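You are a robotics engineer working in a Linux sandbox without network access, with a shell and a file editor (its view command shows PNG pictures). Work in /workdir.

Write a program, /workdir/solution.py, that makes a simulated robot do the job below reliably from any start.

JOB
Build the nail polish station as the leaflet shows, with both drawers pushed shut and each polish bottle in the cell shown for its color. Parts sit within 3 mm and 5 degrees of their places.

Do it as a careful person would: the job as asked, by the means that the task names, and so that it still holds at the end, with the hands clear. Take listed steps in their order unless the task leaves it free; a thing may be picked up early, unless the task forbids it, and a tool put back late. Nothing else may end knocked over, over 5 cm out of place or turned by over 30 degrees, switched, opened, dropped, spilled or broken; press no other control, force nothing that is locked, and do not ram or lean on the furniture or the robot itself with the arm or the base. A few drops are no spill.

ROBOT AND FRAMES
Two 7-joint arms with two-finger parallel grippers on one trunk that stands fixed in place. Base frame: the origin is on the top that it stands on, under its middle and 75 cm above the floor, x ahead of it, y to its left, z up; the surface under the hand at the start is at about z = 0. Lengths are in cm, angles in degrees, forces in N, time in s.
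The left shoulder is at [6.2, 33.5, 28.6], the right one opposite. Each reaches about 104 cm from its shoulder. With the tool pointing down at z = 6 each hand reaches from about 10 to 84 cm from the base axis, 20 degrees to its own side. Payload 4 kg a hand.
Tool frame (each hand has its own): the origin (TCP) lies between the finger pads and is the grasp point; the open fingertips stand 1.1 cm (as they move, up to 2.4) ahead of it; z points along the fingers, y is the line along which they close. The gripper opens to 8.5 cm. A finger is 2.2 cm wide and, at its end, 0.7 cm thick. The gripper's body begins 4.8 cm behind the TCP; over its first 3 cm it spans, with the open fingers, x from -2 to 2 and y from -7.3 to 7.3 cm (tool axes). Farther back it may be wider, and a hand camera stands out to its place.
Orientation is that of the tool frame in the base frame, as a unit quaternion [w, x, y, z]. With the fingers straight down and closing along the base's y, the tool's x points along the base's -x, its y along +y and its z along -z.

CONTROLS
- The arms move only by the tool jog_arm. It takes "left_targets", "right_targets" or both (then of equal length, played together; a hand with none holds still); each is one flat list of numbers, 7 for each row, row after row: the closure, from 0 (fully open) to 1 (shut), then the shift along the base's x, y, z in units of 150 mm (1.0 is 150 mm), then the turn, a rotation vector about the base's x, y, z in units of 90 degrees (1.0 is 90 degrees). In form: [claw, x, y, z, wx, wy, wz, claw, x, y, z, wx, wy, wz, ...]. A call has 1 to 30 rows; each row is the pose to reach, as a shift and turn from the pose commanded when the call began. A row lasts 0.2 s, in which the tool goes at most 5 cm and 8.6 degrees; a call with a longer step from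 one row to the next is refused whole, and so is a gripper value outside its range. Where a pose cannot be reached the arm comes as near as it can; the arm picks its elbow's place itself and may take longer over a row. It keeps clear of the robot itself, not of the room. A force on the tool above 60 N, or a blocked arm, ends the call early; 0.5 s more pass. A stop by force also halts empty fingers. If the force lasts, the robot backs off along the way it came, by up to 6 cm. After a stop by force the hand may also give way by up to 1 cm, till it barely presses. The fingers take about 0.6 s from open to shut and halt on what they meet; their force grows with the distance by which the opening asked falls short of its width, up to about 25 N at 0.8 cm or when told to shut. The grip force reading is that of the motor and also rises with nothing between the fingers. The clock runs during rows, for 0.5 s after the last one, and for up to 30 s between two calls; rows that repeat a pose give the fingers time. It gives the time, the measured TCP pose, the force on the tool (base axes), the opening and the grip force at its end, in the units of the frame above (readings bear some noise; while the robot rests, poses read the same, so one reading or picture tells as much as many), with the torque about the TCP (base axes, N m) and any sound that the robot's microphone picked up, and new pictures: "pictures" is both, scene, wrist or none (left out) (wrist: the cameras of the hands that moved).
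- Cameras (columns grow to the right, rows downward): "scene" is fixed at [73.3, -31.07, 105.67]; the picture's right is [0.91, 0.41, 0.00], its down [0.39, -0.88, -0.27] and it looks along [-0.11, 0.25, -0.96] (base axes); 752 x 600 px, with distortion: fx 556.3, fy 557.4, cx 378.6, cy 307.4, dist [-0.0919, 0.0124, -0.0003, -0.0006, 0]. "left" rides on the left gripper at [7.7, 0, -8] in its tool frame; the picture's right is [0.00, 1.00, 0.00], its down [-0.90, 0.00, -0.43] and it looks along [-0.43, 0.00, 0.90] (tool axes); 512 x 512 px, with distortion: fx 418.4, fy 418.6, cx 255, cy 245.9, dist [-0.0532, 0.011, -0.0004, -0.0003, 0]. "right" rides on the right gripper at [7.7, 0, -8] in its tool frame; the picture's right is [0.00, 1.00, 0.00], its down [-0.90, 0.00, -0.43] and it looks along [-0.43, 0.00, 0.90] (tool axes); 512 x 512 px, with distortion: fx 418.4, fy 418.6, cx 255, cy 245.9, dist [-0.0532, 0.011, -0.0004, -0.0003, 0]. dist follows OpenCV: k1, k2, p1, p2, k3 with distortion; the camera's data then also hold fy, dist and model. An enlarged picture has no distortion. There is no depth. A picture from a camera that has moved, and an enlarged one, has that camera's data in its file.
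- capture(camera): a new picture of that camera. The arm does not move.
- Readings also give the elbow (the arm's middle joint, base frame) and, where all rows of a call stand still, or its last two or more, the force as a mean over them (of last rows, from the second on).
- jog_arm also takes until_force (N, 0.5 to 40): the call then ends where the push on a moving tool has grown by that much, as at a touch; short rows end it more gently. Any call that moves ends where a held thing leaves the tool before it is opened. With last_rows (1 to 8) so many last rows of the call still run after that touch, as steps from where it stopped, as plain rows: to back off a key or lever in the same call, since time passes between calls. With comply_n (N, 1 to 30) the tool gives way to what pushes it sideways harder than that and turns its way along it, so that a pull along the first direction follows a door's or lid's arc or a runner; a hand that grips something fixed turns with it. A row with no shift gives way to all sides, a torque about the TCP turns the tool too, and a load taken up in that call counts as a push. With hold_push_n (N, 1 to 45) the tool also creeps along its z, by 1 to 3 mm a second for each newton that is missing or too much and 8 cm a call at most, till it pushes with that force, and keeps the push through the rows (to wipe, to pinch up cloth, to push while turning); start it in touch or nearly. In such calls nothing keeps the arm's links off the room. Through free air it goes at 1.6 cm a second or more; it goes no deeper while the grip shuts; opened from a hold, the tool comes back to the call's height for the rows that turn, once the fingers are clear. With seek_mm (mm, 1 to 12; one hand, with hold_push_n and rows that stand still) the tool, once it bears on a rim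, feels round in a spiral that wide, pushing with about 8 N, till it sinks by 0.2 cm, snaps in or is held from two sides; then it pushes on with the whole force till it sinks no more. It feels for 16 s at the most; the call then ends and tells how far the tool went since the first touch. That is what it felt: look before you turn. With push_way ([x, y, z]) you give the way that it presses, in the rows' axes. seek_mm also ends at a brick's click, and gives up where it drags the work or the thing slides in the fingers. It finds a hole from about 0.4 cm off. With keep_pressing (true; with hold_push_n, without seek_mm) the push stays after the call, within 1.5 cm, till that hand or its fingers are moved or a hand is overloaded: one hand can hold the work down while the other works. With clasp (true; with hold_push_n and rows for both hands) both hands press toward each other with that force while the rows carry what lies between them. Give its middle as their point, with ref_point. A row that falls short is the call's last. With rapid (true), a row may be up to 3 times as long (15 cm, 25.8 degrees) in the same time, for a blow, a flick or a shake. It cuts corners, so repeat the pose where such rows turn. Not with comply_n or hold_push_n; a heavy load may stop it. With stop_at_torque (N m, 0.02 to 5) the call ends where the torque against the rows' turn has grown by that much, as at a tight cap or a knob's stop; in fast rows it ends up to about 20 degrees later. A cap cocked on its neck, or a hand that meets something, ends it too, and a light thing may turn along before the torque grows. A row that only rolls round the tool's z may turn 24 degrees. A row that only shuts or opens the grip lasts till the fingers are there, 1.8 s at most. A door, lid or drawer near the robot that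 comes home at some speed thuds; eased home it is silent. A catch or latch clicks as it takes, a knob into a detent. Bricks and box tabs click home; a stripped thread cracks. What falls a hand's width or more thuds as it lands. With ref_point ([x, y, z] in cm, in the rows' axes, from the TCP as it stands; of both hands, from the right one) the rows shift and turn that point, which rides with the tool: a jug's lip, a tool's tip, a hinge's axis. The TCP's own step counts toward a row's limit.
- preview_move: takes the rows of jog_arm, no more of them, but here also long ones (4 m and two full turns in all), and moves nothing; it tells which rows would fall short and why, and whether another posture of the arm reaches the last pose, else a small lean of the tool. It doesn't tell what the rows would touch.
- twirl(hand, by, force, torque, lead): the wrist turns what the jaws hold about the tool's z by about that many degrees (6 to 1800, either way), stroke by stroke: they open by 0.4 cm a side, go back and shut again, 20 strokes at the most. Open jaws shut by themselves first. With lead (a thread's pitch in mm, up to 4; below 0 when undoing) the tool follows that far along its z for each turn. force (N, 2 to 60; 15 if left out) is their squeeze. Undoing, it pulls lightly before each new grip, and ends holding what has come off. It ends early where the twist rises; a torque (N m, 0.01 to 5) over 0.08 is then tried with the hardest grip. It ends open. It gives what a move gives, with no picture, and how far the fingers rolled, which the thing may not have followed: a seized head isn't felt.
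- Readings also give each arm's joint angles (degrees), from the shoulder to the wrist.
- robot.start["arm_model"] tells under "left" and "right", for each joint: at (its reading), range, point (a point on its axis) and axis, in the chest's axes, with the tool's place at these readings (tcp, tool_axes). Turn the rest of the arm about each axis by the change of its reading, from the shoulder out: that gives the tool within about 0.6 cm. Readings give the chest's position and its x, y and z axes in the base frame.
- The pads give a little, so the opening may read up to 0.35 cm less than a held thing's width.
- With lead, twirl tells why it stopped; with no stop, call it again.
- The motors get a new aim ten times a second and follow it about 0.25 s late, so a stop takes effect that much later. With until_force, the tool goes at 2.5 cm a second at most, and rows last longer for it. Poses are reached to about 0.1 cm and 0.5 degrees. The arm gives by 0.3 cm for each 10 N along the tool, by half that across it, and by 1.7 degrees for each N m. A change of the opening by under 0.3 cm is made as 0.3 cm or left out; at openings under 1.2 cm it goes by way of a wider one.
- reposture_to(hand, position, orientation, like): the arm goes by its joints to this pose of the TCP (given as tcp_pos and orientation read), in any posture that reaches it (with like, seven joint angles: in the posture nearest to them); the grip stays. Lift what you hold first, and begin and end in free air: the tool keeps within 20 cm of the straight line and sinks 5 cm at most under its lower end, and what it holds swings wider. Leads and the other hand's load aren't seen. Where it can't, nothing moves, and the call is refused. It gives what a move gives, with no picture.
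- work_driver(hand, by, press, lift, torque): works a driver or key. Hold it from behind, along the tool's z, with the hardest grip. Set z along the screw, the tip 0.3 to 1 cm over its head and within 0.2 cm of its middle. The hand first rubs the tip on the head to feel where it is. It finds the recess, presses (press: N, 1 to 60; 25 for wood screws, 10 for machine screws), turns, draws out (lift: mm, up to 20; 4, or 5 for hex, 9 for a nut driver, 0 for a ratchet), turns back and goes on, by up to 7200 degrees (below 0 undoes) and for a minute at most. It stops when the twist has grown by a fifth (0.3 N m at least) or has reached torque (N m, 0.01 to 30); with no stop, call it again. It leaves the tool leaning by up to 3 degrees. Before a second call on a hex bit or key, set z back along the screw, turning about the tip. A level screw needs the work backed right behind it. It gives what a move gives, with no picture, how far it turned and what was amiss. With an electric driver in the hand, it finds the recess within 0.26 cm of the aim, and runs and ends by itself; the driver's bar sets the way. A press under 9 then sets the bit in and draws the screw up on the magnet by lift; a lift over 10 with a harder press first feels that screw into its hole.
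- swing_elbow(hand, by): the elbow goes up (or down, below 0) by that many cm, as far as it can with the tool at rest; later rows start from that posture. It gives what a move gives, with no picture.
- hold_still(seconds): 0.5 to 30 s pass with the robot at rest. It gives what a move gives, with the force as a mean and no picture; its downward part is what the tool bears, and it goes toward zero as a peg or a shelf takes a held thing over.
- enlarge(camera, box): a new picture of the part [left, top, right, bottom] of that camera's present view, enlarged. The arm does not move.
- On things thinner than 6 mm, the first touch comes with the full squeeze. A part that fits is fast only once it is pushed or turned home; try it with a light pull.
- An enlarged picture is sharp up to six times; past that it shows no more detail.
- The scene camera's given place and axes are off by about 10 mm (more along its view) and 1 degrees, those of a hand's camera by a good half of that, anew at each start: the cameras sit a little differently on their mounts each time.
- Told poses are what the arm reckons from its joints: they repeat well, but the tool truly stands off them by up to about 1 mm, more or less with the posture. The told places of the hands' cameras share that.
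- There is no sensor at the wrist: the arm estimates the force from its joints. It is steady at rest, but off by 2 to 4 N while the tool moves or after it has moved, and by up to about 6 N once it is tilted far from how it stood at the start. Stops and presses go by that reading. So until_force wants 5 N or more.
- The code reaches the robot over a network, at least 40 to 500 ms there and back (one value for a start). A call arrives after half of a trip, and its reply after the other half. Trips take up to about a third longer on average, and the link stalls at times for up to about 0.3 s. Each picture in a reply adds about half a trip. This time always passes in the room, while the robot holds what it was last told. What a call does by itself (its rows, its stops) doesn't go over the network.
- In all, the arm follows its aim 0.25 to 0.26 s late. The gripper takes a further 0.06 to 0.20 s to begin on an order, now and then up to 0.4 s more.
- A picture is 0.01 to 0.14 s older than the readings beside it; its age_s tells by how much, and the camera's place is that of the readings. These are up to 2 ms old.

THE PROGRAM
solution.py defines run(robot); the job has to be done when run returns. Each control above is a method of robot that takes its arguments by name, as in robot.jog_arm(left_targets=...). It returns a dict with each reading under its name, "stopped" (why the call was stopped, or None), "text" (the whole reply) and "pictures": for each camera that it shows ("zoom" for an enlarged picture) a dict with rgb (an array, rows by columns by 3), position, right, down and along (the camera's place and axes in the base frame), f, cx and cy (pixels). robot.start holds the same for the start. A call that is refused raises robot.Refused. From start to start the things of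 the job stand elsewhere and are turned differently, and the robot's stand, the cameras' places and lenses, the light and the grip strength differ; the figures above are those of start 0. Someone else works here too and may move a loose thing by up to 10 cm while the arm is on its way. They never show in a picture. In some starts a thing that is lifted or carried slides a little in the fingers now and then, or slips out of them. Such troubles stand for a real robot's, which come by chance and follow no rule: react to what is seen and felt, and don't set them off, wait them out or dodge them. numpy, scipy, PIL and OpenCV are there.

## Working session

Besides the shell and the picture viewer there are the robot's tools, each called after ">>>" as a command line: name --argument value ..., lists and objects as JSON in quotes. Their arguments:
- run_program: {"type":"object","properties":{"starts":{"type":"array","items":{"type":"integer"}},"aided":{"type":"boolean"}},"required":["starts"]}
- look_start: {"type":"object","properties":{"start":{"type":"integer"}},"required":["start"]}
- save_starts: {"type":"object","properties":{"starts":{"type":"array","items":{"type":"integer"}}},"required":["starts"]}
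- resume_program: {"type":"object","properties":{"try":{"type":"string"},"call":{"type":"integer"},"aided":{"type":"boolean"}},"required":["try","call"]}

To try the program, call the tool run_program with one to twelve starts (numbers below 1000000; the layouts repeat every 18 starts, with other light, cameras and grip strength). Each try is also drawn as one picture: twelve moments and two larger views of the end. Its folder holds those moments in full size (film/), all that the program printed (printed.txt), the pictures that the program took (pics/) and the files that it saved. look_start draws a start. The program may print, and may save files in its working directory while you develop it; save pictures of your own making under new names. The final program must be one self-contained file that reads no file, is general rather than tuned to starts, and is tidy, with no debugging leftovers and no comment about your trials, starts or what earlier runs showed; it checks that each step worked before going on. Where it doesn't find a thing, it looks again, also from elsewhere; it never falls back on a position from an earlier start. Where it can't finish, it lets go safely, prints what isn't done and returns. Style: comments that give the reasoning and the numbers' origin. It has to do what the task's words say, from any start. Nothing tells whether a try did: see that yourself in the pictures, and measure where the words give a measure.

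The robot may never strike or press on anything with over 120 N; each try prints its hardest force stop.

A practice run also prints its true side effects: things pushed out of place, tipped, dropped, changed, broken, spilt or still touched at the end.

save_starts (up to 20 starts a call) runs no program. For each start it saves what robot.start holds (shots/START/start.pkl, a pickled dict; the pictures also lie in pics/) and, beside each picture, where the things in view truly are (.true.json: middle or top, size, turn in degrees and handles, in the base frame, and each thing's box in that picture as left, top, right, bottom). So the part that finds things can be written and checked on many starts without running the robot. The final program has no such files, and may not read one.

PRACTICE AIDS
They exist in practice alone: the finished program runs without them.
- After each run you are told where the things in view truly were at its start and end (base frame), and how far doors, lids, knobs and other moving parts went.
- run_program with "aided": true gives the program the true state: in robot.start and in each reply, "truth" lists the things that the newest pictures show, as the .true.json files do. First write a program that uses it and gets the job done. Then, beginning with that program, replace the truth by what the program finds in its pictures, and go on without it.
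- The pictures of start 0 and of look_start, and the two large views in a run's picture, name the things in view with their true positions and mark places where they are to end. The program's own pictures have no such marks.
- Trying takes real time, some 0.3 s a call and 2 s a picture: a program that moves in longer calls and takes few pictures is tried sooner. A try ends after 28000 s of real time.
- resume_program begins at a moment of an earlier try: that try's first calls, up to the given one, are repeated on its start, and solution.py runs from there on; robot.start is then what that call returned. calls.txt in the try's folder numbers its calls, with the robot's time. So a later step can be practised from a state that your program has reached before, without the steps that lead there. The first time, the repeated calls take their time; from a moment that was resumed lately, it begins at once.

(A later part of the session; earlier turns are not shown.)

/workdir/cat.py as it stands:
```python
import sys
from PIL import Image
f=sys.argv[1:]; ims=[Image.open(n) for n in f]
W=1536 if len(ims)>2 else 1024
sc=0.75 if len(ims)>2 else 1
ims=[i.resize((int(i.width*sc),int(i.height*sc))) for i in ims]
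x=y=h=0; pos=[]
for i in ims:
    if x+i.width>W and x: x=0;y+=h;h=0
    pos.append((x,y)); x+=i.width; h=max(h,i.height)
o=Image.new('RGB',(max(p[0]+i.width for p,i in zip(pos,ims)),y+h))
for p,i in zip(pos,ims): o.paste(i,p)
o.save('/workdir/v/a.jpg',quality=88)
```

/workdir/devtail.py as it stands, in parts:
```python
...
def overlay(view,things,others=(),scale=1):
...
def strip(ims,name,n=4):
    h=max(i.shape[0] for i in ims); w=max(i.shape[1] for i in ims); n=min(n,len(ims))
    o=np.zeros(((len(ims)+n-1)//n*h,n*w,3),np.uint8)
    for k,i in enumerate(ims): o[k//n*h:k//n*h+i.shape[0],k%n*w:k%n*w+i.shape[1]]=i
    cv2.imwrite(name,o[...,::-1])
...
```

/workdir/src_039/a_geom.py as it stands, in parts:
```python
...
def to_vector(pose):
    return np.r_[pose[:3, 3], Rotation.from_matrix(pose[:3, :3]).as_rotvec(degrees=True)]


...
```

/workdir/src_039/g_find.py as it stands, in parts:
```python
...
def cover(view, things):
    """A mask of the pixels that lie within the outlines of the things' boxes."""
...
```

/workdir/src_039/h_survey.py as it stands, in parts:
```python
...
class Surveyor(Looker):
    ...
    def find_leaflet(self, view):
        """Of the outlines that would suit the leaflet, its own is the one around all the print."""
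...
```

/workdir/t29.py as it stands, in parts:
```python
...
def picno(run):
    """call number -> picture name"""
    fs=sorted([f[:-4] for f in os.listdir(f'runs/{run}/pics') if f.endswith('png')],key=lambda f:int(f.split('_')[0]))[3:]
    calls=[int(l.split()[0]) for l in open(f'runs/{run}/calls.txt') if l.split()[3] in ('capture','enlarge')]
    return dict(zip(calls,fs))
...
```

>>> run_program --starts '[74,78,79,82,85,87,86,88,75,76,81,83]'

```text
start 74: the program ran to its end; ended at 2563 s after 1224 calls; force stops 0; side effects: none; picture: runs/039_start74/film.png
truly, at the start (base frame, cm): station base middle [54.3, -3.4, 0.9], turned -165.0 degrees; short panel middle [81.2, -29.1, 3.1], turned 135.0 degrees; short panel middle [75.5, -23.5, 3.1], turned 135.0 degrees; short panel middle [69.9, -17.8, 3.1], turned 135.0 degrees; long panel middle [68.2, -27.9, 3.1], turned 135.0 degrees; bamboo tray middle [18.2, 11.5, 2.8], turned -29.0 degrees; small drawer middle [38.7, 13.2, 2.7], turned 135.0 degrees; small drawer middle [30.2, 21.7, 2.7], turned 135.0 degrees; long divider middle [65.4, -30.8, 1.9], turned 135.0 degrees; short divider middle [78.3, -26.3, 1.9], turned 135.0 degrees; short divider middle [72.7, -20.6, 1.9], turned 135.0 degrees; short divider middle [67.0, -15.0, 1.9], turned 135.0 degrees; polish bottle middle [78.6, -13.3, 4.8], turned 135.0 degrees; polish bottle middle [20.6, 31.2, 1.7], turned 44.0 degrees; polish bottle middle [47.4, 22.5, 4.4], turned 113.0 degrees; polish bottle middle [86.8, -30.1, 3.6], turned 148.0 degrees
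truly, at the end (base frame, cm): station base middle [54.3, -3.4, 0.9], turned -165.0 degrees; short panel middle [40.2, 2.8, 1.7], turned 4.0 degrees; short panel middle [63.5, -3.0, 4.1], turned -165.0 degrees; short panel middle [54.3, -3.9, 5.6], turned -165.0 degrees; long panel middle [55.8, -8.8, 3.5], turned -165.0 degrees; bamboo tray middle [49.0, 14.1, 2.8], turned -158.0 degrees; small drawer middle [58.4, -1.5, 3.7], turned -165.0 degrees; small drawer middle [49.8, -3.9, 3.7], turned -165.0 degrees; long divider middle [53.3, 6.1, 0.2], turned -172.0 degrees; short divider middle [78.7, -24.1, 1.4], turned -33.0 degrees; short divider middle [72.7, -17.7, 1.4], turned 157.0 degrees; short divider middle [66.0, -10.9, 1.9], turned 134.0 degrees; polish bottle middle [77.5, -9.1, 4.8], turned 135.0 degrees; polish bottle middle [20.6, 31.2, 1.7], turned 44.0 degrees; polish bottle middle [47.4, 22.5, 4.4], turned 113.0 degrees; polish bottle middle [86.8, -30.1, 3.6], turned 148.0 degrees
the long panel: (dropped)
the long panel: no grip on the long panel suits both where it is and where it goes
the second drawer: (dropped)
the long divider: (dropped)
the long divider: the tray is not where it should show in the pictures
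the long divider: the base is nowhere to be seen
the long divider: the base is nowhere to be seen
the long divider: the base is nowhere to be seen
the long divider: the base is nowhere to be seen
the long divider: the base is nowhere to be seen
the long divider: the base is nowhere to be seen
the long divider: the base is nowhere to be seen
the long divider: the base is nowhere to be seen
FAILED the long divider real 3846 cpu 741

start 78: the program ran to its end; ended at 1881 s after 823 calls; force stops 0; side effects: orange lacquer broken; picture: runs/039_start78/film.png
truly, at the start (base frame, cm): station base middle [46.6, -1.2, 0.9], turned 35.0 degrees; short panel middle [74.1, -22.1, 3.1], turned 135.0 degrees; short panel middle [68.4, -16.4, 3.1], turned 135.0 degrees; short panel middle [62.8, -10.7, 3.1], turned 135.0 degrees; long panel middle [61.2, -20.9, 3.1], turned 135.0 degrees; bamboo tray middle [17.8, 15.0, 2.8], turned 135.0 degrees; small drawer middle [31.6, 20.3, 2.7], turned 135.0 degrees; small drawer middle [25.0, 30.5, 2.7], turned 126.0 degrees; long divider middle [58.3, -23.7, 1.9], turned 135.0 degrees; short divider middle [71.3, -19.2, 1.9], turned 135.0 degrees; short divider middle [65.6, -13.6, 1.9], turned 135.0 degrees; short divider middle [60.0, -7.9, 1.9], turned 135.0 degrees; polish bottle middle [71.6, -6.2, 4.8], turned 135.0 degrees; polish bottle middle [15.2, 32.7, 3.6], turned -27.0 degrees; polish bottle middle [39.7, 29.3, 4.4], turned 91.0 degrees; polish bottle middle [87.8, -21.4, 1.7], turned 43.0 degrees
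truly, at the end (base frame, cm): station base middle [44.0, 2.7, 0.9], turned 43.0 degrees; short panel middle [50.3, 8.8, 3.5], turned -137.0 degrees; short panel middle [43.9, 2.8, 3.5], turned -137.0 degrees; long panel middle [40.2, 6.8, 3.5], turned 43.0 degrees; bamboo tray middle [43.6, 3.2, 7.8], turned 43.0 degrees; small drawer middle [41.1, -0.6, 3.7], turned 43.0 degrees; small drawer middle [47.5, 5.4, 3.7], turned 43.0 degrees; long divider middle [44.3, 2.4, 8.3], turned -137.0 degrees; short divider middle [47.5, 5.4, 8.3], turned -136.0 degrees; short divider middle [44.4, 2.5, 8.3], turned -137.0 degrees; short divider middle [41.3, -0.4, 8.3], turned -137.0 degrees; polish bottle middle [41.2, -3.4, 10.4], turned 179.0 degrees; polish bottle middle [-1344.8, 201.3, -6074.5], turned -130.0 degrees; polish bottle middle [39.7, 29.3, 4.4], turned 91.0 degrees; polish bottle middle [87.8, -21.4, 1.7], turned 43.0 degrees; polish bottle middle [38.3, -0.3, 10.4], turned 112.0 degrees
the long panel: (dropped)
the tray: the tray does not sit in its place
the first drawer: (dropped)
the second drawer: (dropped)
the left divider: (dropped)
the right divider: (dropped)
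the pink bottle: (dropped)
the orange bottle: (dropped)
the orange bottle: no grip on the orange bottle suits both where it is and where it goes
the orange bottle: no grip on the orange bottle suits both where it is and where it goes
the orange bottle: no grip on the orange bottle suits both where it is and where it goes
the orange bottle: no grip on the orange bottle suits both where it is and where it goes
the orange bottle: no grip on the orange bottle suits both where it is and where it goes
the orange bottle: no grip on the orange bottle suits both where it is and where it goes
the orange bottle: no grip on the orange bottle suits both where it is and where it goes
the orange bottle: no grip on the orange bottle suits both where it is and where it goes
the orange bottle: no grip on the orange bottle suits both where it is and where it goes
FAILED the orange bottle real 2927 cpu 312

start 79: the program ran to its end; ended at 1801 s after 811 calls; force stops 0; side effects: none; picture: runs/039_start79/film.png
truly, at the start (base frame, cm): station base middle [57.8, -0.5, 0.9], turned -152.0 degrees; short panel middle [81.2, -29.1, 3.1], turned 135.0 degrees; short panel middle [75.5, -23.5, 3.1], turned 135.0 degrees; short panel middle [69.9, -17.8, 3.1], turned 135.0 degrees; long panel middle [68.2, -27.9, 3.1], turned 135.0 degrees; bamboo tray middle [24.9, 7.9, 2.8], turned 135.0 degrees; small drawer middle [38.7, 13.2, 2.7], turned 135.0 degrees; small drawer middle [26.5, 25.6, 2.7], turned 132.0 degrees; long divider middle [65.4, -30.8, 1.9], turned 135.0 degrees; short divider middle [78.3, -26.3, 1.9], turned 135.0 degrees; short divider middle [72.7, -20.6, 1.9], turned 135.0 degrees; short divider middle [67.0, -15.0, 1.9], turned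 135.0 degrees; polish bottle middle [78.6, -13.3, 4.8], turned 135.0 degrees; polish bottle middle [27.8, 37.8, 1.7], turned 51.0 degrees; polish bottle middle [43.5, 22.3, 4.4], turned 135.0 degrees; polish bottle middle [88.8, -28.6, 3.6], turned -168.0 degrees
truly, at the end (base frame, cm): station base middle [58.4, -1.6, 0.9], turned -152.0 degrees; short panel middle [50.7, -5.8, 3.5], turned -152.0 degrees; short panel middle [66.3, 2.5, 3.5], turned -152.0 degrees; short panel middle [58.5, -1.7, 3.5], turned -152.0 degrees; bamboo tray middle [58.8, -2.2, 7.8], turned -152.0 degrees; small drawer middle [62.1, 0.9, 3.7], turned -152.0 degrees; small drawer middle [54.4, -3.3, 3.7], turned -152.0 degrees; long divider middle [58.4, -1.3, 8.3], turned -152.0 degrees; short divider middle [54.6, -3.3, 8.3], turned -152.0 degrees; short divider middle [58.4, -1.3, 8.3], turned -152.0 degrees; short divider middle [62.1, 0.7, 8.3], turned -152.0 degrees; polish bottle middle [63.0, 3.6, 10.4], turned 119.0 degrees; polish bottle middle [59.2, 1.6, 10.4], turned -96.0 degrees; polish bottle middle [55.6, -0.4, 10.4], turned 163.0 degrees; polish bottle middle [51.8, -2.3, 10.4], turned -169.0 degrees; polish bottle middle [64.9, -0.2, 10.4], turned 88.0 degrees
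the tray: the right arm was stopped: stopped in row 5 (right hand): the held thing left the tool; the commanded pose is now the measured one
the first drawer: the drawer is not shut yet
the left divider: (dropped)
the right divider: (dropped)
the blue bottle: (dropped)
the orange bottle: no grip on the orange bottle suits both where it is and where it goes
DONE real 2923 cpu 264

start 82: the program ran to its end; ended at 452 s after 237 calls; force stops 0; side effects: back panel is still touched; long divider is still touched; picture: runs/039_start82/film.png
truly, at the start (base frame, cm): station base middle [53.8, -3.7, 0.9], turned 150.0 degrees; short panel middle [81.2, -29.1, 3.1], turned 135.0 degrees; short panel middle [75.5, -23.5, 3.1], turned 135.0 degrees; short panel middle [69.9, -17.8, 3.1], turned 135.0 degrees; long panel middle [68.2, -27.9, 3.1], turned 135.0 degrees; bamboo tray middle [19.4, 5.6, 2.8], turned -131.0 degrees; small drawer middle [44.9, 21.5, 2.7], turned 143.0 degrees; small drawer middle [30.3, 21.8, 2.7], turned 135.0 degrees; long divider middle [65.4, -30.8, 1.9], turned 135.0 degrees; short divider middle [78.3, -26.3, 1.9], turned 135.0 degrees; short divider middle [72.7, -20.6, 1.9], turned 135.0 degrees; short divider middle [67.0, -15.0, 1.9], turned 135.0 degrees; polish bottle middle [78.6, -13.3, 4.8], turned 135.0 degrees; polish bottle middle [16.4, 27.1, 1.7], turned -135.0 degrees; polish bottle middle [28.7, 33.8, 3.6], turned 99.0 degrees; polish bottle middle [87.1, -21.8, 4.8], turned 135.0 degrees
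truly, at the end (base frame, cm): station base middle [53.8, -3.8, 0.9], turned 150.0 degrees; short panel middle [46.1, 0.5, 3.5], turned 150.0 degrees; short panel middle [61.4, -8.2, 3.5], turned 151.0 degrees; short panel middle [53.7, -3.9, 3.5], turned 150.0 degrees; long panel middle [33.7, -46.4, 35.7], turned -1.0 degrees; bamboo tray middle [19.4, 5.6, 2.8], turned -131.0 degrees; small drawer middle [44.9, 21.5, 2.7], turned 143.0 degrees; small drawer middle [30.3, 21.8, 2.7], turned 135.0 degrees; long divider middle [34.5, -43.5, 34.7], turned -1.0 degrees; short divider middle [78.4, -26.3, 1.9], turned 135.0 degrees; short divider middle [72.7, -20.6, 1.9], turned 135.0 degrees; short divider middle [67.0, -15.0, 1.9], turned 135.0 degrees; polish bottle middle [78.6, -13.3, 4.8], turned 135.0 degrees; polish bottle middle [16.4, 27.1, 1.7], turned -135.0 degrees; polish bottle middle [28.7, 33.8, 3.6], turned 99.0 degrees; polish bottle middle [87.1, -21.8, 4.8], turned 135.0 degrees
the long panel: (dropped)
the long panel: no grip on the long panel suits both where it is and where it goes
the long panel: the left hand missed the long panel
the long panel: no grip on the long panel suits both where it is and where it goes
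the long panel: the left hand missed the long panel
the long panel: there is no place to lay the long panel
the long panel: no grip on the long panel suits both where it is and where it goes
the long panel: the long panel is not where it should show in the pictures
the long panel: there is no place to lay the long panel
the long panel: no grip on the long panel suits both where it is and where it goes
there is no place to lay the long panel
FAILED the long panel real 814 cpu 90

start 85: the program ran to its end; ended at 7060 s after 2396 calls; force stops 0; side effects: none; picture: runs/039_start85/film.png
truly, at the start (base frame, cm): station base middle [46.0, -5.4, 0.9], turned -24.0 degrees; short panel middle [51.8, -43.0, 3.1], turned 90.0 degrees; short panel middle [51.8, -35.0, 3.1], turned 90.0 degrees; short panel middle [51.8, -27.0, 3.1], turned 90.0 degrees; long panel middle [43.5, -33.0, 3.1], turned 90.0 degrees; bamboo tray middle [32.0, 29.3, 2.8], turned -177.0 degrees; small drawer middle [51.7, 17.0, 2.7], turned 90.0 degrees; small drawer middle [49.3, 33.5, 2.7], turned -91.0 degrees; long divider middle [39.5, -33.0, 1.9], turned 90.0 degrees; short divider middle [51.8, -39.0, 1.9], turned 90.0 degrees; short divider middle [51.8, -31.0, 1.9], turned 90.0 degrees; short divider middle [51.8, -23.0, 1.9], turned 90.0 degrees; polish bottle middle [61.2, -30.0, 4.8], turned 90.0 degrees; polish bottle middle [61.9, 40.6, 1.7], turned 1.0 degrees; polish bottle middle [63.1, 17.4, 4.4], turned 147.0 degrees; polish bottle middle [51.3, -52.5, 1.7], turned -1.0 degrees
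truly, at the end (base frame, cm): station base middle [56.0, -2.2, 0.9], turned -5.0 degrees; bamboo tray middle [56.1, -1.5, 7.8], turned -5.0 degrees; small drawer middle [60.3, -3.0, 3.7], turned -5.0 degrees; small drawer middle [51.5, -2.2, 3.7], turned -5.0 degrees; long divider middle [56.0, -2.5, 8.3], turned 175.0 degrees; short divider middle [60.3, -2.8, 8.3], turned 175.0 degrees; short divider middle [56.0, -2.5, 8.3], turned 175.0 degrees; short divider middle [51.7, -2.1, 8.3], turned 175.0 degrees; polish bottle middle [49.5, -4.1, 10.4], turned 70.0 degrees; polish bottle middle [53.8, -4.4, 10.4], turned -105.0 degrees; polish bottle middle [58.0, -4.7, 10.4], turned 112.0 degrees; polish bottle middle [62.2, -5.0, 10.4], turned -97.0 degrees; polish bottle middle [49.8, 0.1, 10.4], turned 138.0 degrees; polish bottle middle [54.1, -0.3, 10.4], turned 100.0 degrees; polish bottle middle [58.2, -0.5, 10.4], turned 14.0 degrees; polish bottle middle [62.6, -0.9, 10.4], turned 70.0 degrees
the middle panel: (dropped)
the long panel: (dropped)
the tray: (dropped)
the long divider: (dropped)
the right divider: (dropped)
the mirror: (dropped)
the mirror: the mirror is nowhere to be seen
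the mirror: the mirror is nowhere to be seen
the mirror: the mirror is nowhere to be seen
the mirror: the mirror is nowhere to be seen
the mirror: the mirror is nowhere to be seen
the mirror: the mirror is nowhere to be seen
the mirror: the mirror is nowhere to be seen
the mirror: the mirror is nowhere to be seen
the mirror: the mirror is nowhere to be seen
FAILED the mirror real 7728 cpu 926

start 87: the program ran to its end; ended at 1542 s after 844 calls; force stops 0; side effects: none; picture: runs/039_start87/film.png
truly, at the start (base frame, cm): station base middle [57.8, 0.8, 0.9], turned 70.0 degrees; short panel middle [81.2, -29.1, 3.1], turned 135.0 degrees; short panel middle [75.5, -23.5, 3.1], turned 135.0 degrees; short panel middle [69.9, -17.8, 3.1], turned 135.0 degrees; long panel middle [68.2, -27.9, 3.1], turned 135.0 degrees; bamboo tray middle [18.5, 9.8, 2.8], turned 145.0 degrees; small drawer middle [37.9, 16.4, 2.7], turned -39.0 degrees; small drawer middle [30.3, 22.2, 2.7], turned 140.0 degrees; long divider middle [65.4, -30.8, 1.9], turned 135.0 degrees; short divider middle [78.3, -26.3, 1.9], turned 135.0 degrees; short divider middle [72.7, -20.6, 1.9], turned 135.0 degrees; short divider middle [67.0, -15.0, 1.9], turned 135.0 degrees; polish bottle middle [85.4, -16.0, 4.8], turned 58.0 degrees; polish bottle middle [24.7, 35.4, 1.7], turned -126.0 degrees; polish bottle middle [43.5, 24.0, 4.4], turned 140.0 degrees; polish bottle middle [87.1, -21.8, 4.8], turned 135.0 degrees
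truly, at the end (base frame, cm): station base middle [54.7, 3.6, 0.9], turned 72.0 degrees; bamboo tray middle [54.2, 3.9, 7.8], turned 71.0 degrees; small drawer middle [56.5, 7.6, 3.7], turned 71.0 degrees; small drawer middle [53.8, -0.7, 3.7], turned 72.0 degrees; long divider middle [55.1, 3.6, 8.3], turned 71.0 degrees; short divider middle [56.5, 7.6, 8.3], turned -109.0 degrees; short divider middle [55.1, 3.6, 8.3], turned -109.0 degrees; short divider middle [53.7, -0.5, 8.3], turned 71.0 degrees; polish bottle middle [55.2, -3.1, 10.4], turned 129.0 degrees; polish bottle middle [56.5, 0.9, 10.4], turned -165.0 degrees; polish bottle middle [57.8, 4.9, 10.4], turned 168.0 degrees; polish bottle middle [59.1, 9.0, 10.4], turned -169.0 degrees; polish bottle middle [51.1, -1.8, 10.4], turned 151.0 degrees; polish bottle middle [52.5, 2.3, 10.4], turned 180.0 degrees; polish bottle middle [53.8, 6.2, 10.4], turned -42.0 degrees; polish bottle middle [55.1, 10.3, 10.4], turned -27.0 degrees
the left panel: the right arm was stopped: stopped in row 5 (right hand): the held thing left the tool; the commanded pose is now the measured one
the middle divider: (dropped)
the pink bottle: (dropped)
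the pink bottle: no grip on the pink bottle suits both where it is and where it goes
the orange bottle: no grip on the orange bottle suits both where it is and where it goes
the orange bottle: the right arm was stopped: stopped in row 7 (right hand): the held thing left the tool; the commanded pose is now the measured one
the orange bottle: no grip on the orange bottle suits both where it is and where it goes
the orange bottle: (dropped)
the orange bottle: no grip on the orange bottle suits both where it is and where it goes
the yellow bottle: the left arm was stopped: stopped in row 6 (left hand): the held thing left the tool; the commanded pose is now the measured one
DONE real 2720 cpu 312

start 86: the program ran to its end; ended at 401 s after 284 calls; force stops 0; side effects: none; picture: runs/039_start86/film.png
truly, at the start (base frame, cm): station base middle [54.8, -6.7, 0.9], turned 23.0 degrees; short panel middle [51.8, -43.0, 3.1], turned 90.0 degrees; short panel middle [51.8, -35.0, 3.1], turned 90.0 degrees; short panel middle [51.8, -27.0, 3.1], turned 90.0 degrees; long panel middle [43.5, -33.0, 3.1], turned 90.0 degrees; bamboo tray middle [31.1, 30.6, 2.8], turned -18.0 degrees; small drawer middle [50.2, 18.2, 2.7], turned 93.0 degrees; small drawer middle [49.5, 30.2, 2.7], turned 93.0 degrees; long divider middle [39.5, -33.0, 1.9], turned 90.0 degrees; short divider middle [51.8, -39.0, 1.9], turned 90.0 degrees; short divider middle [51.8, -31.0, 1.9], turned 90.0 degrees; short divider middle [51.8, -23.0, 1.9], turned 90.0 degrees; polish bottle middle [61.2, -30.0, 4.8], turned 90.0 degrees; polish bottle middle [59.1, 33.7, 4.4], turned 93.0 degrees; polish bottle middle [62.3, 21.2, 4.4], turned 127.0 degrees; polish bottle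 middle [61.2, -42.0, 4.8], turned 90.0 degrees
truly, at the end (base frame, cm): station base middle [54.8, -6.7, 0.9], turned 23.0 degrees; short panel middle [51.8, -43.0, 3.1], turned 90.0 degrees; short panel middle [51.8, -35.0, 3.1], turned 90.0 degrees; short panel middle [51.8, -27.0, 3.1], turned 90.0 degrees; long panel middle [43.5, -33.0, 3.1], turned 90.0 degrees; bamboo tray middle [31.1, 30.6, 2.8], turned -18.0 degrees; small drawer middle [50.2, 18.2, 2.7], turned 93.0 degrees; small drawer middle [49.5, 30.2, 2.7], turned 93.0 degrees; long divider middle [39.5, -33.0, 1.9], turned 90.0 degrees; short divider middle [51.8, -39.0, 1.9], turned 90.0 degrees; short divider middle [51.8, -31.0, 1.9], turned 90.0 degrees; short divider middle [51.8, -23.0, 1.9], turned 90.0 degrees; polish bottle middle [61.2, -30.0, 4.8], turned 90.0 degrees; polish bottle middle [59.1, 33.7, 4.4], turned 93.0 degrees; polish bottle middle [62.3, 21.2, 4.4], turned 127.0 degrees; polish bottle middle [61.2, -42.0, 4.8], turned 90.0 degrees
finding the parts: the base is nowhere to be seen
finding the parts: the base is nowhere to be seen
finding the parts: the base is nowhere to be seen
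FAILED finding the parts real 699 cpu 156

start 88: the program ran to its end; ended at 1615 s after 789 calls; force stops 0; side effects: none; picture: runs/039_start88/film.png
truly, at the start (base frame, cm): station base middle [54.7, -2.4, 0.9], turned -18.0 degrees; short panel middle [81.2, -29.1, 3.1], turned 135.0 degrees; short panel middle [75.5, -23.5, 3.1], turned 135.0 degrees; short panel middle [69.9, -17.8, 3.1], turned 135.0 degrees; long panel middle [68.2, -27.9, 3.1], turned 135.0 degrees; bamboo tray middle [18.4, 6.8, 2.8], turned 44.0 degrees; small drawer middle [38.7, 13.2, 2.7], turned 135.0 degrees; small drawer middle [30.2, 21.7, 2.7], turned 135.0 degrees; long divider middle [65.4, -30.8, 1.9], turned 135.0 degrees; short divider middle [78.3, -26.3, 1.9], turned 135.0 degrees; short divider middle [72.7, -20.6, 1.9], turned 135.0 degrees; short divider middle [67.0, -15.0, 1.9], turned 135.0 degrees; polish bottle middle [78.6, -13.3, 4.8], turned 135.0 degrees; polish bottle middle [29.6, 39.5, 1.7], turned -130.0 degrees; polish bottle middle [43.5, 22.3, 4.4], turned 135.0 degrees; polish bottle middle [88.0, -35.2, 1.7], turned -137.0 degrees
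truly, at the end (base frame, cm): station base middle [55.3, -1.2, 0.9], turned -19.0 degrees; short panel middle [63.7, -3.9, 3.5], turned 161.0 degrees; bamboo tray middle [55.6, -0.5, 7.8], turned -19.0 degrees; small drawer middle [51.0, -0.2, 3.7], turned -19.0 degrees; small drawer middle [59.3, -3.1, 3.7], turned -19.0 degrees; long divider middle [55.3, -1.4, 8.3], turned 161.0 degrees; short divider middle [59.3, -2.8, 8.3], turned 161.0 degrees; short divider middle [55.3, -1.5, 8.3], turned 161.0 degrees; short divider middle [51.3, -0.1, 8.3], turned 161.0 degrees; polish bottle middle [48.5, -1.4, 10.4], turned -170.0 degrees; polish bottle middle [52.6, -2.8, 10.4], turned 127.0 degrees; polish bottle middle [56.6, -4.1, 10.4], turned 103.0 degrees; polish bottle middle [60.6, -5.5, 10.4], turned 45.0 degrees; polish bottle middle [49.9, 2.6, 10.4], turned 146.0 degrees; polish bottle middle [54.0, 1.3, 10.4], turned 154.0 degrees; polish bottle middle [57.9, -0.1, 10.4], turned -27.0 degrees
the right divider: (dropped)
the blue bottle: (dropped)
the pink bottle: (dropped)
the orange bottle: no grip on the orange bottle suits both where it is and where it goes
the green bottle: no grip on the green bottle suits both where it is and where it goes
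DONE real 2762 cpu 262

start 75: the program ran to its end; ended at 1772 s after 945 calls; force stops 0; side effects: none; picture: runs/039_start75/film.png
truly, at the start (base frame, cm): station base middle [56.3, 2.7, 0.9], turned -71.0 degrees; short panel middle [81.2, -29.1, 3.1], turned 135.0 degrees; short panel middle [75.5, -23.5, 3.1], turned 135.0 degrees; short panel middle [69.9, -17.8, 3.1], turned 135.0 degrees; long panel middle [68.2, -27.9, 3.1], turned 135.0 degrees; bamboo tray middle [19.0, 6.2, 2.8], turned -138.0 degrees; small drawer middle [38.7, 13.2, 2.7], turned 135.0 degrees; small drawer middle [30.2, 21.7, 2.7], turned 135.0 degrees; long divider middle [65.4, -30.8, 1.9], turned 135.0 degrees; short divider middle [78.3, -26.3, 1.9], turned 135.0 degrees; short divider middle [72.7, -20.6, 1.9], turned 135.0 degrees; short divider middle [67.0, -15.0, 1.9], turned 135.0 degrees; polish bottle middle [79.8, -12.7, 4.8], turned -165.0 degrees; polish bottle middle [22.7, 33.2, 1.7], turned -143.0 degrees; polish bottle middle [43.5, 22.3, 4.4], turned 135.0 degrees; polish bottle middle [91.5, -25.2, 3.6], turned -129.0 degrees
truly, at the end (base frame, cm): station base middle [56.3, 2.7, 0.9], turned -71.0 degrees; long panel middle [61.6, 4.5, 3.5], turned 109.0 degrees; bamboo tray middle [57.1, 2.9, 7.8], turned -71.0 degrees; long divider middle [56.2, 2.5, 8.3], turned -70.0 degrees; short divider middle [57.6, -1.5, 8.3], turned 109.0 degrees; short divider middle [56.2, 2.5, 8.3], turned -71.0 degrees; short divider middle [54.7, 6.5, 8.3], turned 109.0 degrees; polish bottle middle [52.0, 7.8, 10.4], turned -160.0 degrees; polish bottle middle [53.4, 3.8, 10.4], turned 35.0 degrees; polish bottle middle [54.8, -0.1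, 10.4], turned 109.0 degrees; polish bottle middle [85.5, -30.6, 1.9], turned 55.0 degrees; polish bottle middle [56.0, 9.2, 10.4], turned 115.0 degrees; polish bottle middle [57.5, 5.2, 10.4], turned 72.0 degrees; polish bottle middle [58.9, 1.3, 10.4], turned 113.0 degrees; polish bottle middle [60.3, -2.7, 10.4], turned -103.0 degrees; small mirror middle [62.4, -33.5, 5.9], turned 135.0 degrees
the first drawer: (dropped)
the long divider: (dropped)
the left divider: (dropped)
the middle divider: the right arm was stopped: stopped in row 5 (right hand): the held thing left the tool; the commanded pose is now the measured one
the middle divider: the right arm was stopped: stopped in row 6 (right hand): the held thing left the tool; the commanded pose is now the measured one
the middle divider: (dropped)
the middle divider: no grip on the short divider suits both where it is and where it goes
the right divider: (dropped)
the red bottle: (dropped)
the orange bottle: no grip on the orange bottle suits both where it is and where it goes
the orange bottle: (dropped)
the orange bottle: no grip on the orange bottle suits both where it is and where it goes
the green bottle: (dropped)
the green bottle: no grip on the green bottle suits both where it is and where it goes
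the green bottle: no grip on the green bottle suits both where it is and where it goes
the green bottle: no grip on the green bottle suits both where it is and where it goes
the green bottle: no grip on the green bottle suits both where it is and where it goes
the green bottle: no grip on the green bottle suits both where it is and where it goes
the green bottle: no grip on the green bottle suits both where it is and where it goes
the green bottle: no grip on the green bottle suits both where it is and where it goes
the green bottle: no grip on the green bottle suits both where it is and where it goes
the green bottle: no grip on the green bottle suits both where it is and where it goes
FAILED the green bottle real 3061 cpu 327

start 76: the program ran to its end; ended at 4441 s after 1849 calls; force stops 5, the hardest at 69 N; side effects: none; picture: runs/039_start76/film.png
truly, at the start (base frame, cm): station base middle [48.8, -5.1, 0.9], turned 25.0 degrees; short panel middle [81.2, -29.1, 3.1], turned 135.0 degrees; short panel middle [75.5, -23.5, 3.1], turned 135.0 degrees; short panel middle [69.9, -17.8, 3.1], turned 135.0 degrees; long panel middle [68.2, -27.9, 3.1], turned 135.0 degrees; bamboo tray middle [14.7, 7.8, 2.8], turned -47.0 degrees; small drawer middle [35.3, 11.8, 2.7], turned -101.0 degrees; small drawer middle [24.4, 27.9, 2.5], turned -142.0 degrees; long divider middle [65.4, -30.8, 1.9], turned 135.0 degrees; short divider middle [78.3, -26.3, 1.9], turned 135.0 degrees; short divider middle [72.7, -20.6, 1.9], turned 135.0 degrees; short divider middle [67.0, -15.0, 1.9], turned 135.0 degrees; polish bottle middle [76.7, -9.8, 4.8], turned -130.0 degrees; polish bottle middle [32.2, 32.6, 4.4], turned -41.0 degrees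; polish bottle middle [45.4, 23.9, 4.4], turned -152.0 degrees; polish bottle middle [83.7, -34.2, 3.6], turned 99.0 degrees
truly, at the end (base frame, cm): station base middle [50.1, 0.7, 0.9], turned 43.0 degrees; short panel middle [56.6, 6.7, 3.5], turned -137.0 degrees; bamboo tray middle [49.8, 1.1, 7.8], turned 42.0 degrees; small drawer middle [53.7, 3.2, 3.7], turned 43.0 degrees; small drawer middle [47.3, -2.8, 3.7], turned 43.0 degrees; long divider middle [50.5, 0.4, 8.3], turned -138.0 degrees; short divider middle [53.7, 3.3, 8.3], turned -138.0 degrees; short divider middle [50.5, 0.4, 8.3], turned -138.0 degrees; short divider middle [47.4, -2.5, 8.3], turned -138.0 degrees; polish bottle middle [47.2, -5.4, 10.4], turned -56.0 degrees; polish bottle middle [50.4, -2.6, 10.4], turned 46.0 degrees; polish bottle middle [53.5, 0.2, 10.4], turned -155.0 degrees; polish bottle middle [56.7, 3.2, 10.4], turned 171.0 degrees; polish bottle middle [44.4, -2.3, 10.4], turned 146.0 degrees; polish bottle middle [47.6, 0.5, 10.4], turned -149.0 degrees; polish bottle middle [50.7, 3.3, 10.4], turned 117.0 degrees
the long panel: (dropped)
the second drawer: no grip on the drawer suits both where it is and where it goes
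the second drawer: (dropped)
the second drawer: no grip on the drawer suits both where it is and where it goes
the right divider: (dropped)
the right divider: the right arm was stopped: stopped (right hand): the force on the tool passed its limit at 68 N (the readings are from after the stop); the commanded pose is now the measured one
the blue bottle: no grip on the blue bottle suits both where it is and where it goes
the mirror: (dropped)
the mirror: the mirror does not go in
the mirror: the mirror does not go in
the mirror: there is no clear way for the left hand
the mirror: no grip on the mirror suits both where it is and where it goes
the mirror: the right arm was stopped: stopped (right hand): the force on the tool passed its limit at 60 N (the readings are from after the stop); the commanded pose is now the measured one
the mirror: the right arm was stopped: stopped (right hand): the force on the tool passed its limit at 65 N (the readings are from after the stop); the commanded pose is now the measured one
the mirror: the right arm was stopped: stopped (right hand): the force on the tool passed its limit at 69 N (the readings are from after the stop); the commanded pose is now the measured one
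the mirror: the right arm was stopped: stopped (right hand): the held thing left the tool; the commanded pose is now the measured one
the mirror: the right arm was stopped: stopped (right hand): the force on the tool passed its limit at 68 N (the readings are from after the stop); the commanded pose is now the measured one
FAILED the mirror real 7363 cpu 767

start 81: the program ran to its end; ended at 1416 s after 767 calls; force stops 0; side effects: none; picture: runs/039_start81/film.png
truly, at the start (base frame, cm): station base middle [59.7, -4.0, 0.9], turned -145.0 degrees; short panel middle [81.2, -29.1, 3.1], turned 135.0 degrees; short panel middle [75.5, -23.5, 3.1], turned 135.0 degrees; short panel middle [69.9, -17.8, 3.1], turned 135.0 degrees; long panel middle [68.2, -27.9, 3.1], turned 135.0 degrees; bamboo tray middle [20.3, 10.8, 2.8], turned 137.0 degrees; small drawer middle [40.1, 12.3, 2.7], turned 56.0 degrees; small drawer middle [30.3, 22.0, 2.7], turned 134.0 degrees; long divider middle [65.4, -30.8, 1.9], turned 135.0 degrees; short divider middle [78.3, -26.3, 1.9], turned 135.0 degrees; short divider middle [72.7, -20.6, 1.9], turned 135.0 degrees; short divider middle [67.0, -15.0, 1.9], turned 135.0 degrees; polish bottle middle [80.7, -12.0, 4.8], turned 127.0 degrees; polish bottle middle [35.2, 31.0, 4.4], turned 134.0 degrees; polish bottle middle [43.9, 25.9, 4.4], turned -140.0 degrees; polish bottle middle [90.1, -22.6, 4.8], turned -168.0 degrees
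truly, at the end (base frame, cm): station base middle [59.8, -4.0, 0.9], turned -145.0 degrees; short panel middle [52.6, -9.1, 3.5], turned -145.0 degrees; short panel middle [67.1, 0.9, 3.5], turned 35.0 degrees; short panel middle [59.9, -4.1, 3.5], turned -145.0 degrees; bamboo tray middle [60.3, -4.5, 7.8], turned -145.0 degrees; small drawer middle [55.9, -6.1, 3.7], turned -145.0 degrees; small drawer middle [63.2, -1.1, 3.7], turned -145.0 degrees; long divider middle [59.7, -3.7, 8.3], turned -145.0 degrees; short divider middle [56.3, -6.2, 8.3], turned -145.0 degrees; short divider middle [59.7, -3.7, 8.3], turned -145.0 degrees; short divider middle [63.3, -1.3, 8.3], turned -145.0 degrees; polish bottle middle [63.8, 1.6, 10.4], turned 102.0 degrees; polish bottle middle [60.3, -0.8, 10.4], turned 79.0 degrees; polish bottle middle [56.9, -3.2, 10.4], turned -121.0 degrees; polish bottle middle [53.4, -5.6, 10.4], turned -178.0 degrees; polish bottle middle [66.1, -1.9, 10.4], turned -127.0 degrees
the first drawer: (dropped)
the first drawer: (dropped)
the long divider: no grip on the long divider suits both where it is and where it goes
the long divider: (dropped)
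the middle divider: (dropped)
DONE real 2527 cpu 270

start 83: the program ran to its end; ended at 1483 s after 863 calls; force stops 0; side effects: none; picture: runs/039_start83/film.png
truly, at the start (base frame, cm): station base middle [44.7, 3.3, 0.9], turned -13.0 degrees; short panel middle [74.1, -22.1, 3.1], turned 135.0 degrees; short panel middle [68.4, -16.4, 3.1], turned 135.0 degrees; short panel middle [62.8, -10.7, 3.1], turned 135.0 degrees; long panel middle [61.2, -20.9, 3.1], turned 135.0 degrees; bamboo tray middle [17.8, 15.0, 2.8], turned 135.0 degrees; small drawer middle [31.6, 20.3, 2.7], turned 135.0 degrees; small drawer middle [23.1, 28.8, 2.7], turned 135.0 degrees; long divider middle [58.3, -23.7, 1.9], turned 135.0 degrees; short divider middle [71.3, -19.2, 1.9], turned 135.0 degrees; short divider middle [65.6, -13.6, 1.9], turned 135.0 degrees; short divider middle [60.0, -7.9, 1.9], turned 135.0 degrees; polish bottle middle [71.6, -6.2, 4.8], turned 135.0 degrees; polish bottle middle [27.9, 37.8, 4.4], turned 135.0 degrees; polish bottle middle [22.6, 42.7, 3.6], turned -109.0 degrees; polish bottle middle [82.5, -20.3, 3.6], turned -79.0 degrees
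truly, at the end (base frame, cm): station base middle [45.1, 4.8, 0.9], turned -13.0 degrees; bamboo tray middle [45.4, 5.5, 7.8], turned -13.0 degrees; long divider middle [45.2, 4.6, 8.3], turned 167.0 degrees; short divider middle [49.3, 3.6, 8.3], turned 167.0 degrees; short divider middle [45.2, 4.6, 8.3], turned 167.0 degrees; short divider middle [41.1, 5.5, 8.3], turned 167.0 degrees; polish bottle middle [38.5, 3.9, 10.4], turned -178.0 degrees; polish bottle middle [42.7, 2.9, 10.4], turned 62.0 degrees; polish bottle middle [46.8, 2.0, 10.4], turned -143.0 degrees; polish bottle middle [50.8, 1.1, 10.4], turned 28.0 degrees; polish bottle middle [39.5, 8.0, 10.4], turned 20.0 degrees; polish bottle middle [43.6, 7.1, 10.4], turned 137.0 degrees; polish bottle middle [47.7, 6.1, 10.4], turned 125.0 degrees; polish bottle middle [51.8, 5.1, 10.4], turned 121.0 degrees; small mirror middle [46.5, 10.0, 12.8], turned 167.0 degrees; polish station leaflet middle [25.4, -20.1, 13.3], turned 131.0 degrees
the left panel: (dropped)
the tray: (dropped)
the first drawer: (dropped)
the right divider: (dropped)
the teal bottle: (dropped)
the yellow bottle: (dropped)
the yellow bottle: the right arm was stopped: stopped in row 5 (right hand): the held thing left the tool; the commanded pose is now the measured one
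the mirror: (dropped)
DONE real 2669 cpu 267
```

```bash
cd /workdir
head -22 runs/039_start86/trace.txt | cut -c1-150; python cat.py runs/039_start86/tr/00[1-6]_*.jpg
```

```text
1 c8 t21 settle base 0.0 0
2 c9 t21 settle base 0.27 292
3 c12 t31 settle base 0.38 698
4 c13 t31 settle base 0.25 717
5 c14 t31 settle base 0.31 389
6 c15 t31 settle base 0.43 724
7 c16 t31 settle base 0.24 512
8 c17 t31 settle base 0.27 561
9 c21 t43 settle base 0.28 778
10 c22 t43 settle base 0.5 652
11 c23 t43 settle base 0.39 778
12 c24 t43 settle base 0.46 404
13 c25 t43 settle base 0.27 594
14 c26 t43 settle base 0.27 718
15 c29 t52 settle base 0.42 724
16 c30 t52 settle base 0.31 698
17 c31 t52 settle base 0.27 698
18 c32 t52 settle base 0.32 724
19 c33 t52 settle base 0.19 698
20 c34 t52 settle base 0.27 724
21 c36 t52 settle base 0.4 489
22 c37 t52 settle base 0.36 570
```

View /workdir/v/a.jpg

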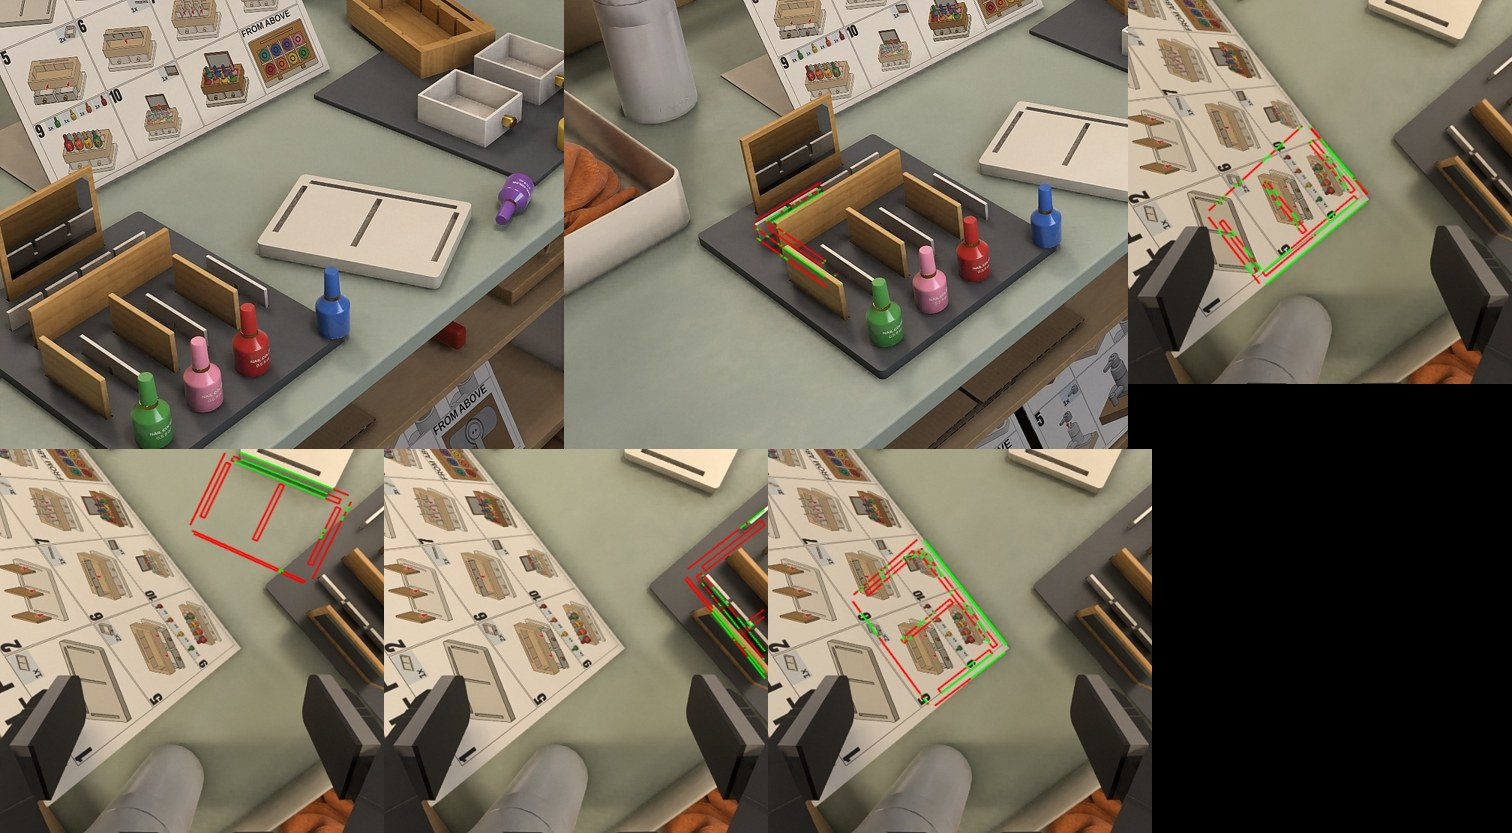

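```bash
cd /workdir; grep -n "LEAFLET" -B12 src/b_shapes.py | sed -n 1,40p; cat > t34.py <<'E'
exec(open('t29.py').read().split("if __name__=='__main__':\n  for run")[0])
run='039_start86'; P=picno(run); c=min(P); print(c,P[c])
v=pic(run,P[c]); 
class J(Surveyor):
    def __init__(s): s.things=[]
j=J(); j.find_leaflet(v); print(to_vector(j.leaflet.pose))
grey = v.smooth.mean(axis=2)
ground = cv2.morphologyEx(grey, cv2.MORPH_CLOSE, np.ones((7, 7)))
ink = np.float32((grey < 0.85 * ground) & (ground > np.percentile(grey, 70)))
im=overlay(v,[j.leaflet]); m=cover(v,[j.leaflet]); im[m]=im[m]*0.7+(0,0,70)
strip([im,np.uint8(np.dstack([ink*255]*3))],'v/a.jpg',2)
E
python t34.py
```

```text
171-    """A sheet of 42.3 x 29 that leans back at 56 degrees, with the room behind it for its stand."""
172-    foot, head = np.array([0, 0, 1.0]), np.array([0, 16.2, 25.0])
173-    shape = Shape([[around(0, 42.3), (head[1] * k / 12, 18), (0, 3 + 2 * k)] for k in range(12)], spacing=0.7)
174-    half = np.array([21.15, 0, 0])
175-    shape.edge(foot - half, foot + half, (0, -1, 0), 1)
176-    shape.edge(head - half, head + half, (0, 1, 0), 1)
177-    for side in (-half, half):
178-        shape.edge(foot + side, head + side, unit(side), 1)
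179-    shape.screens = shape.boxes[:0]     # the boxes enclose the sheet, yet don't hide it
180-    return shape
181-
182-
183:LEAFLET = leaflet_shape()
6 009_scene
[69.92 -18.28 0.21 -0.6 -0.81 90.51]
```

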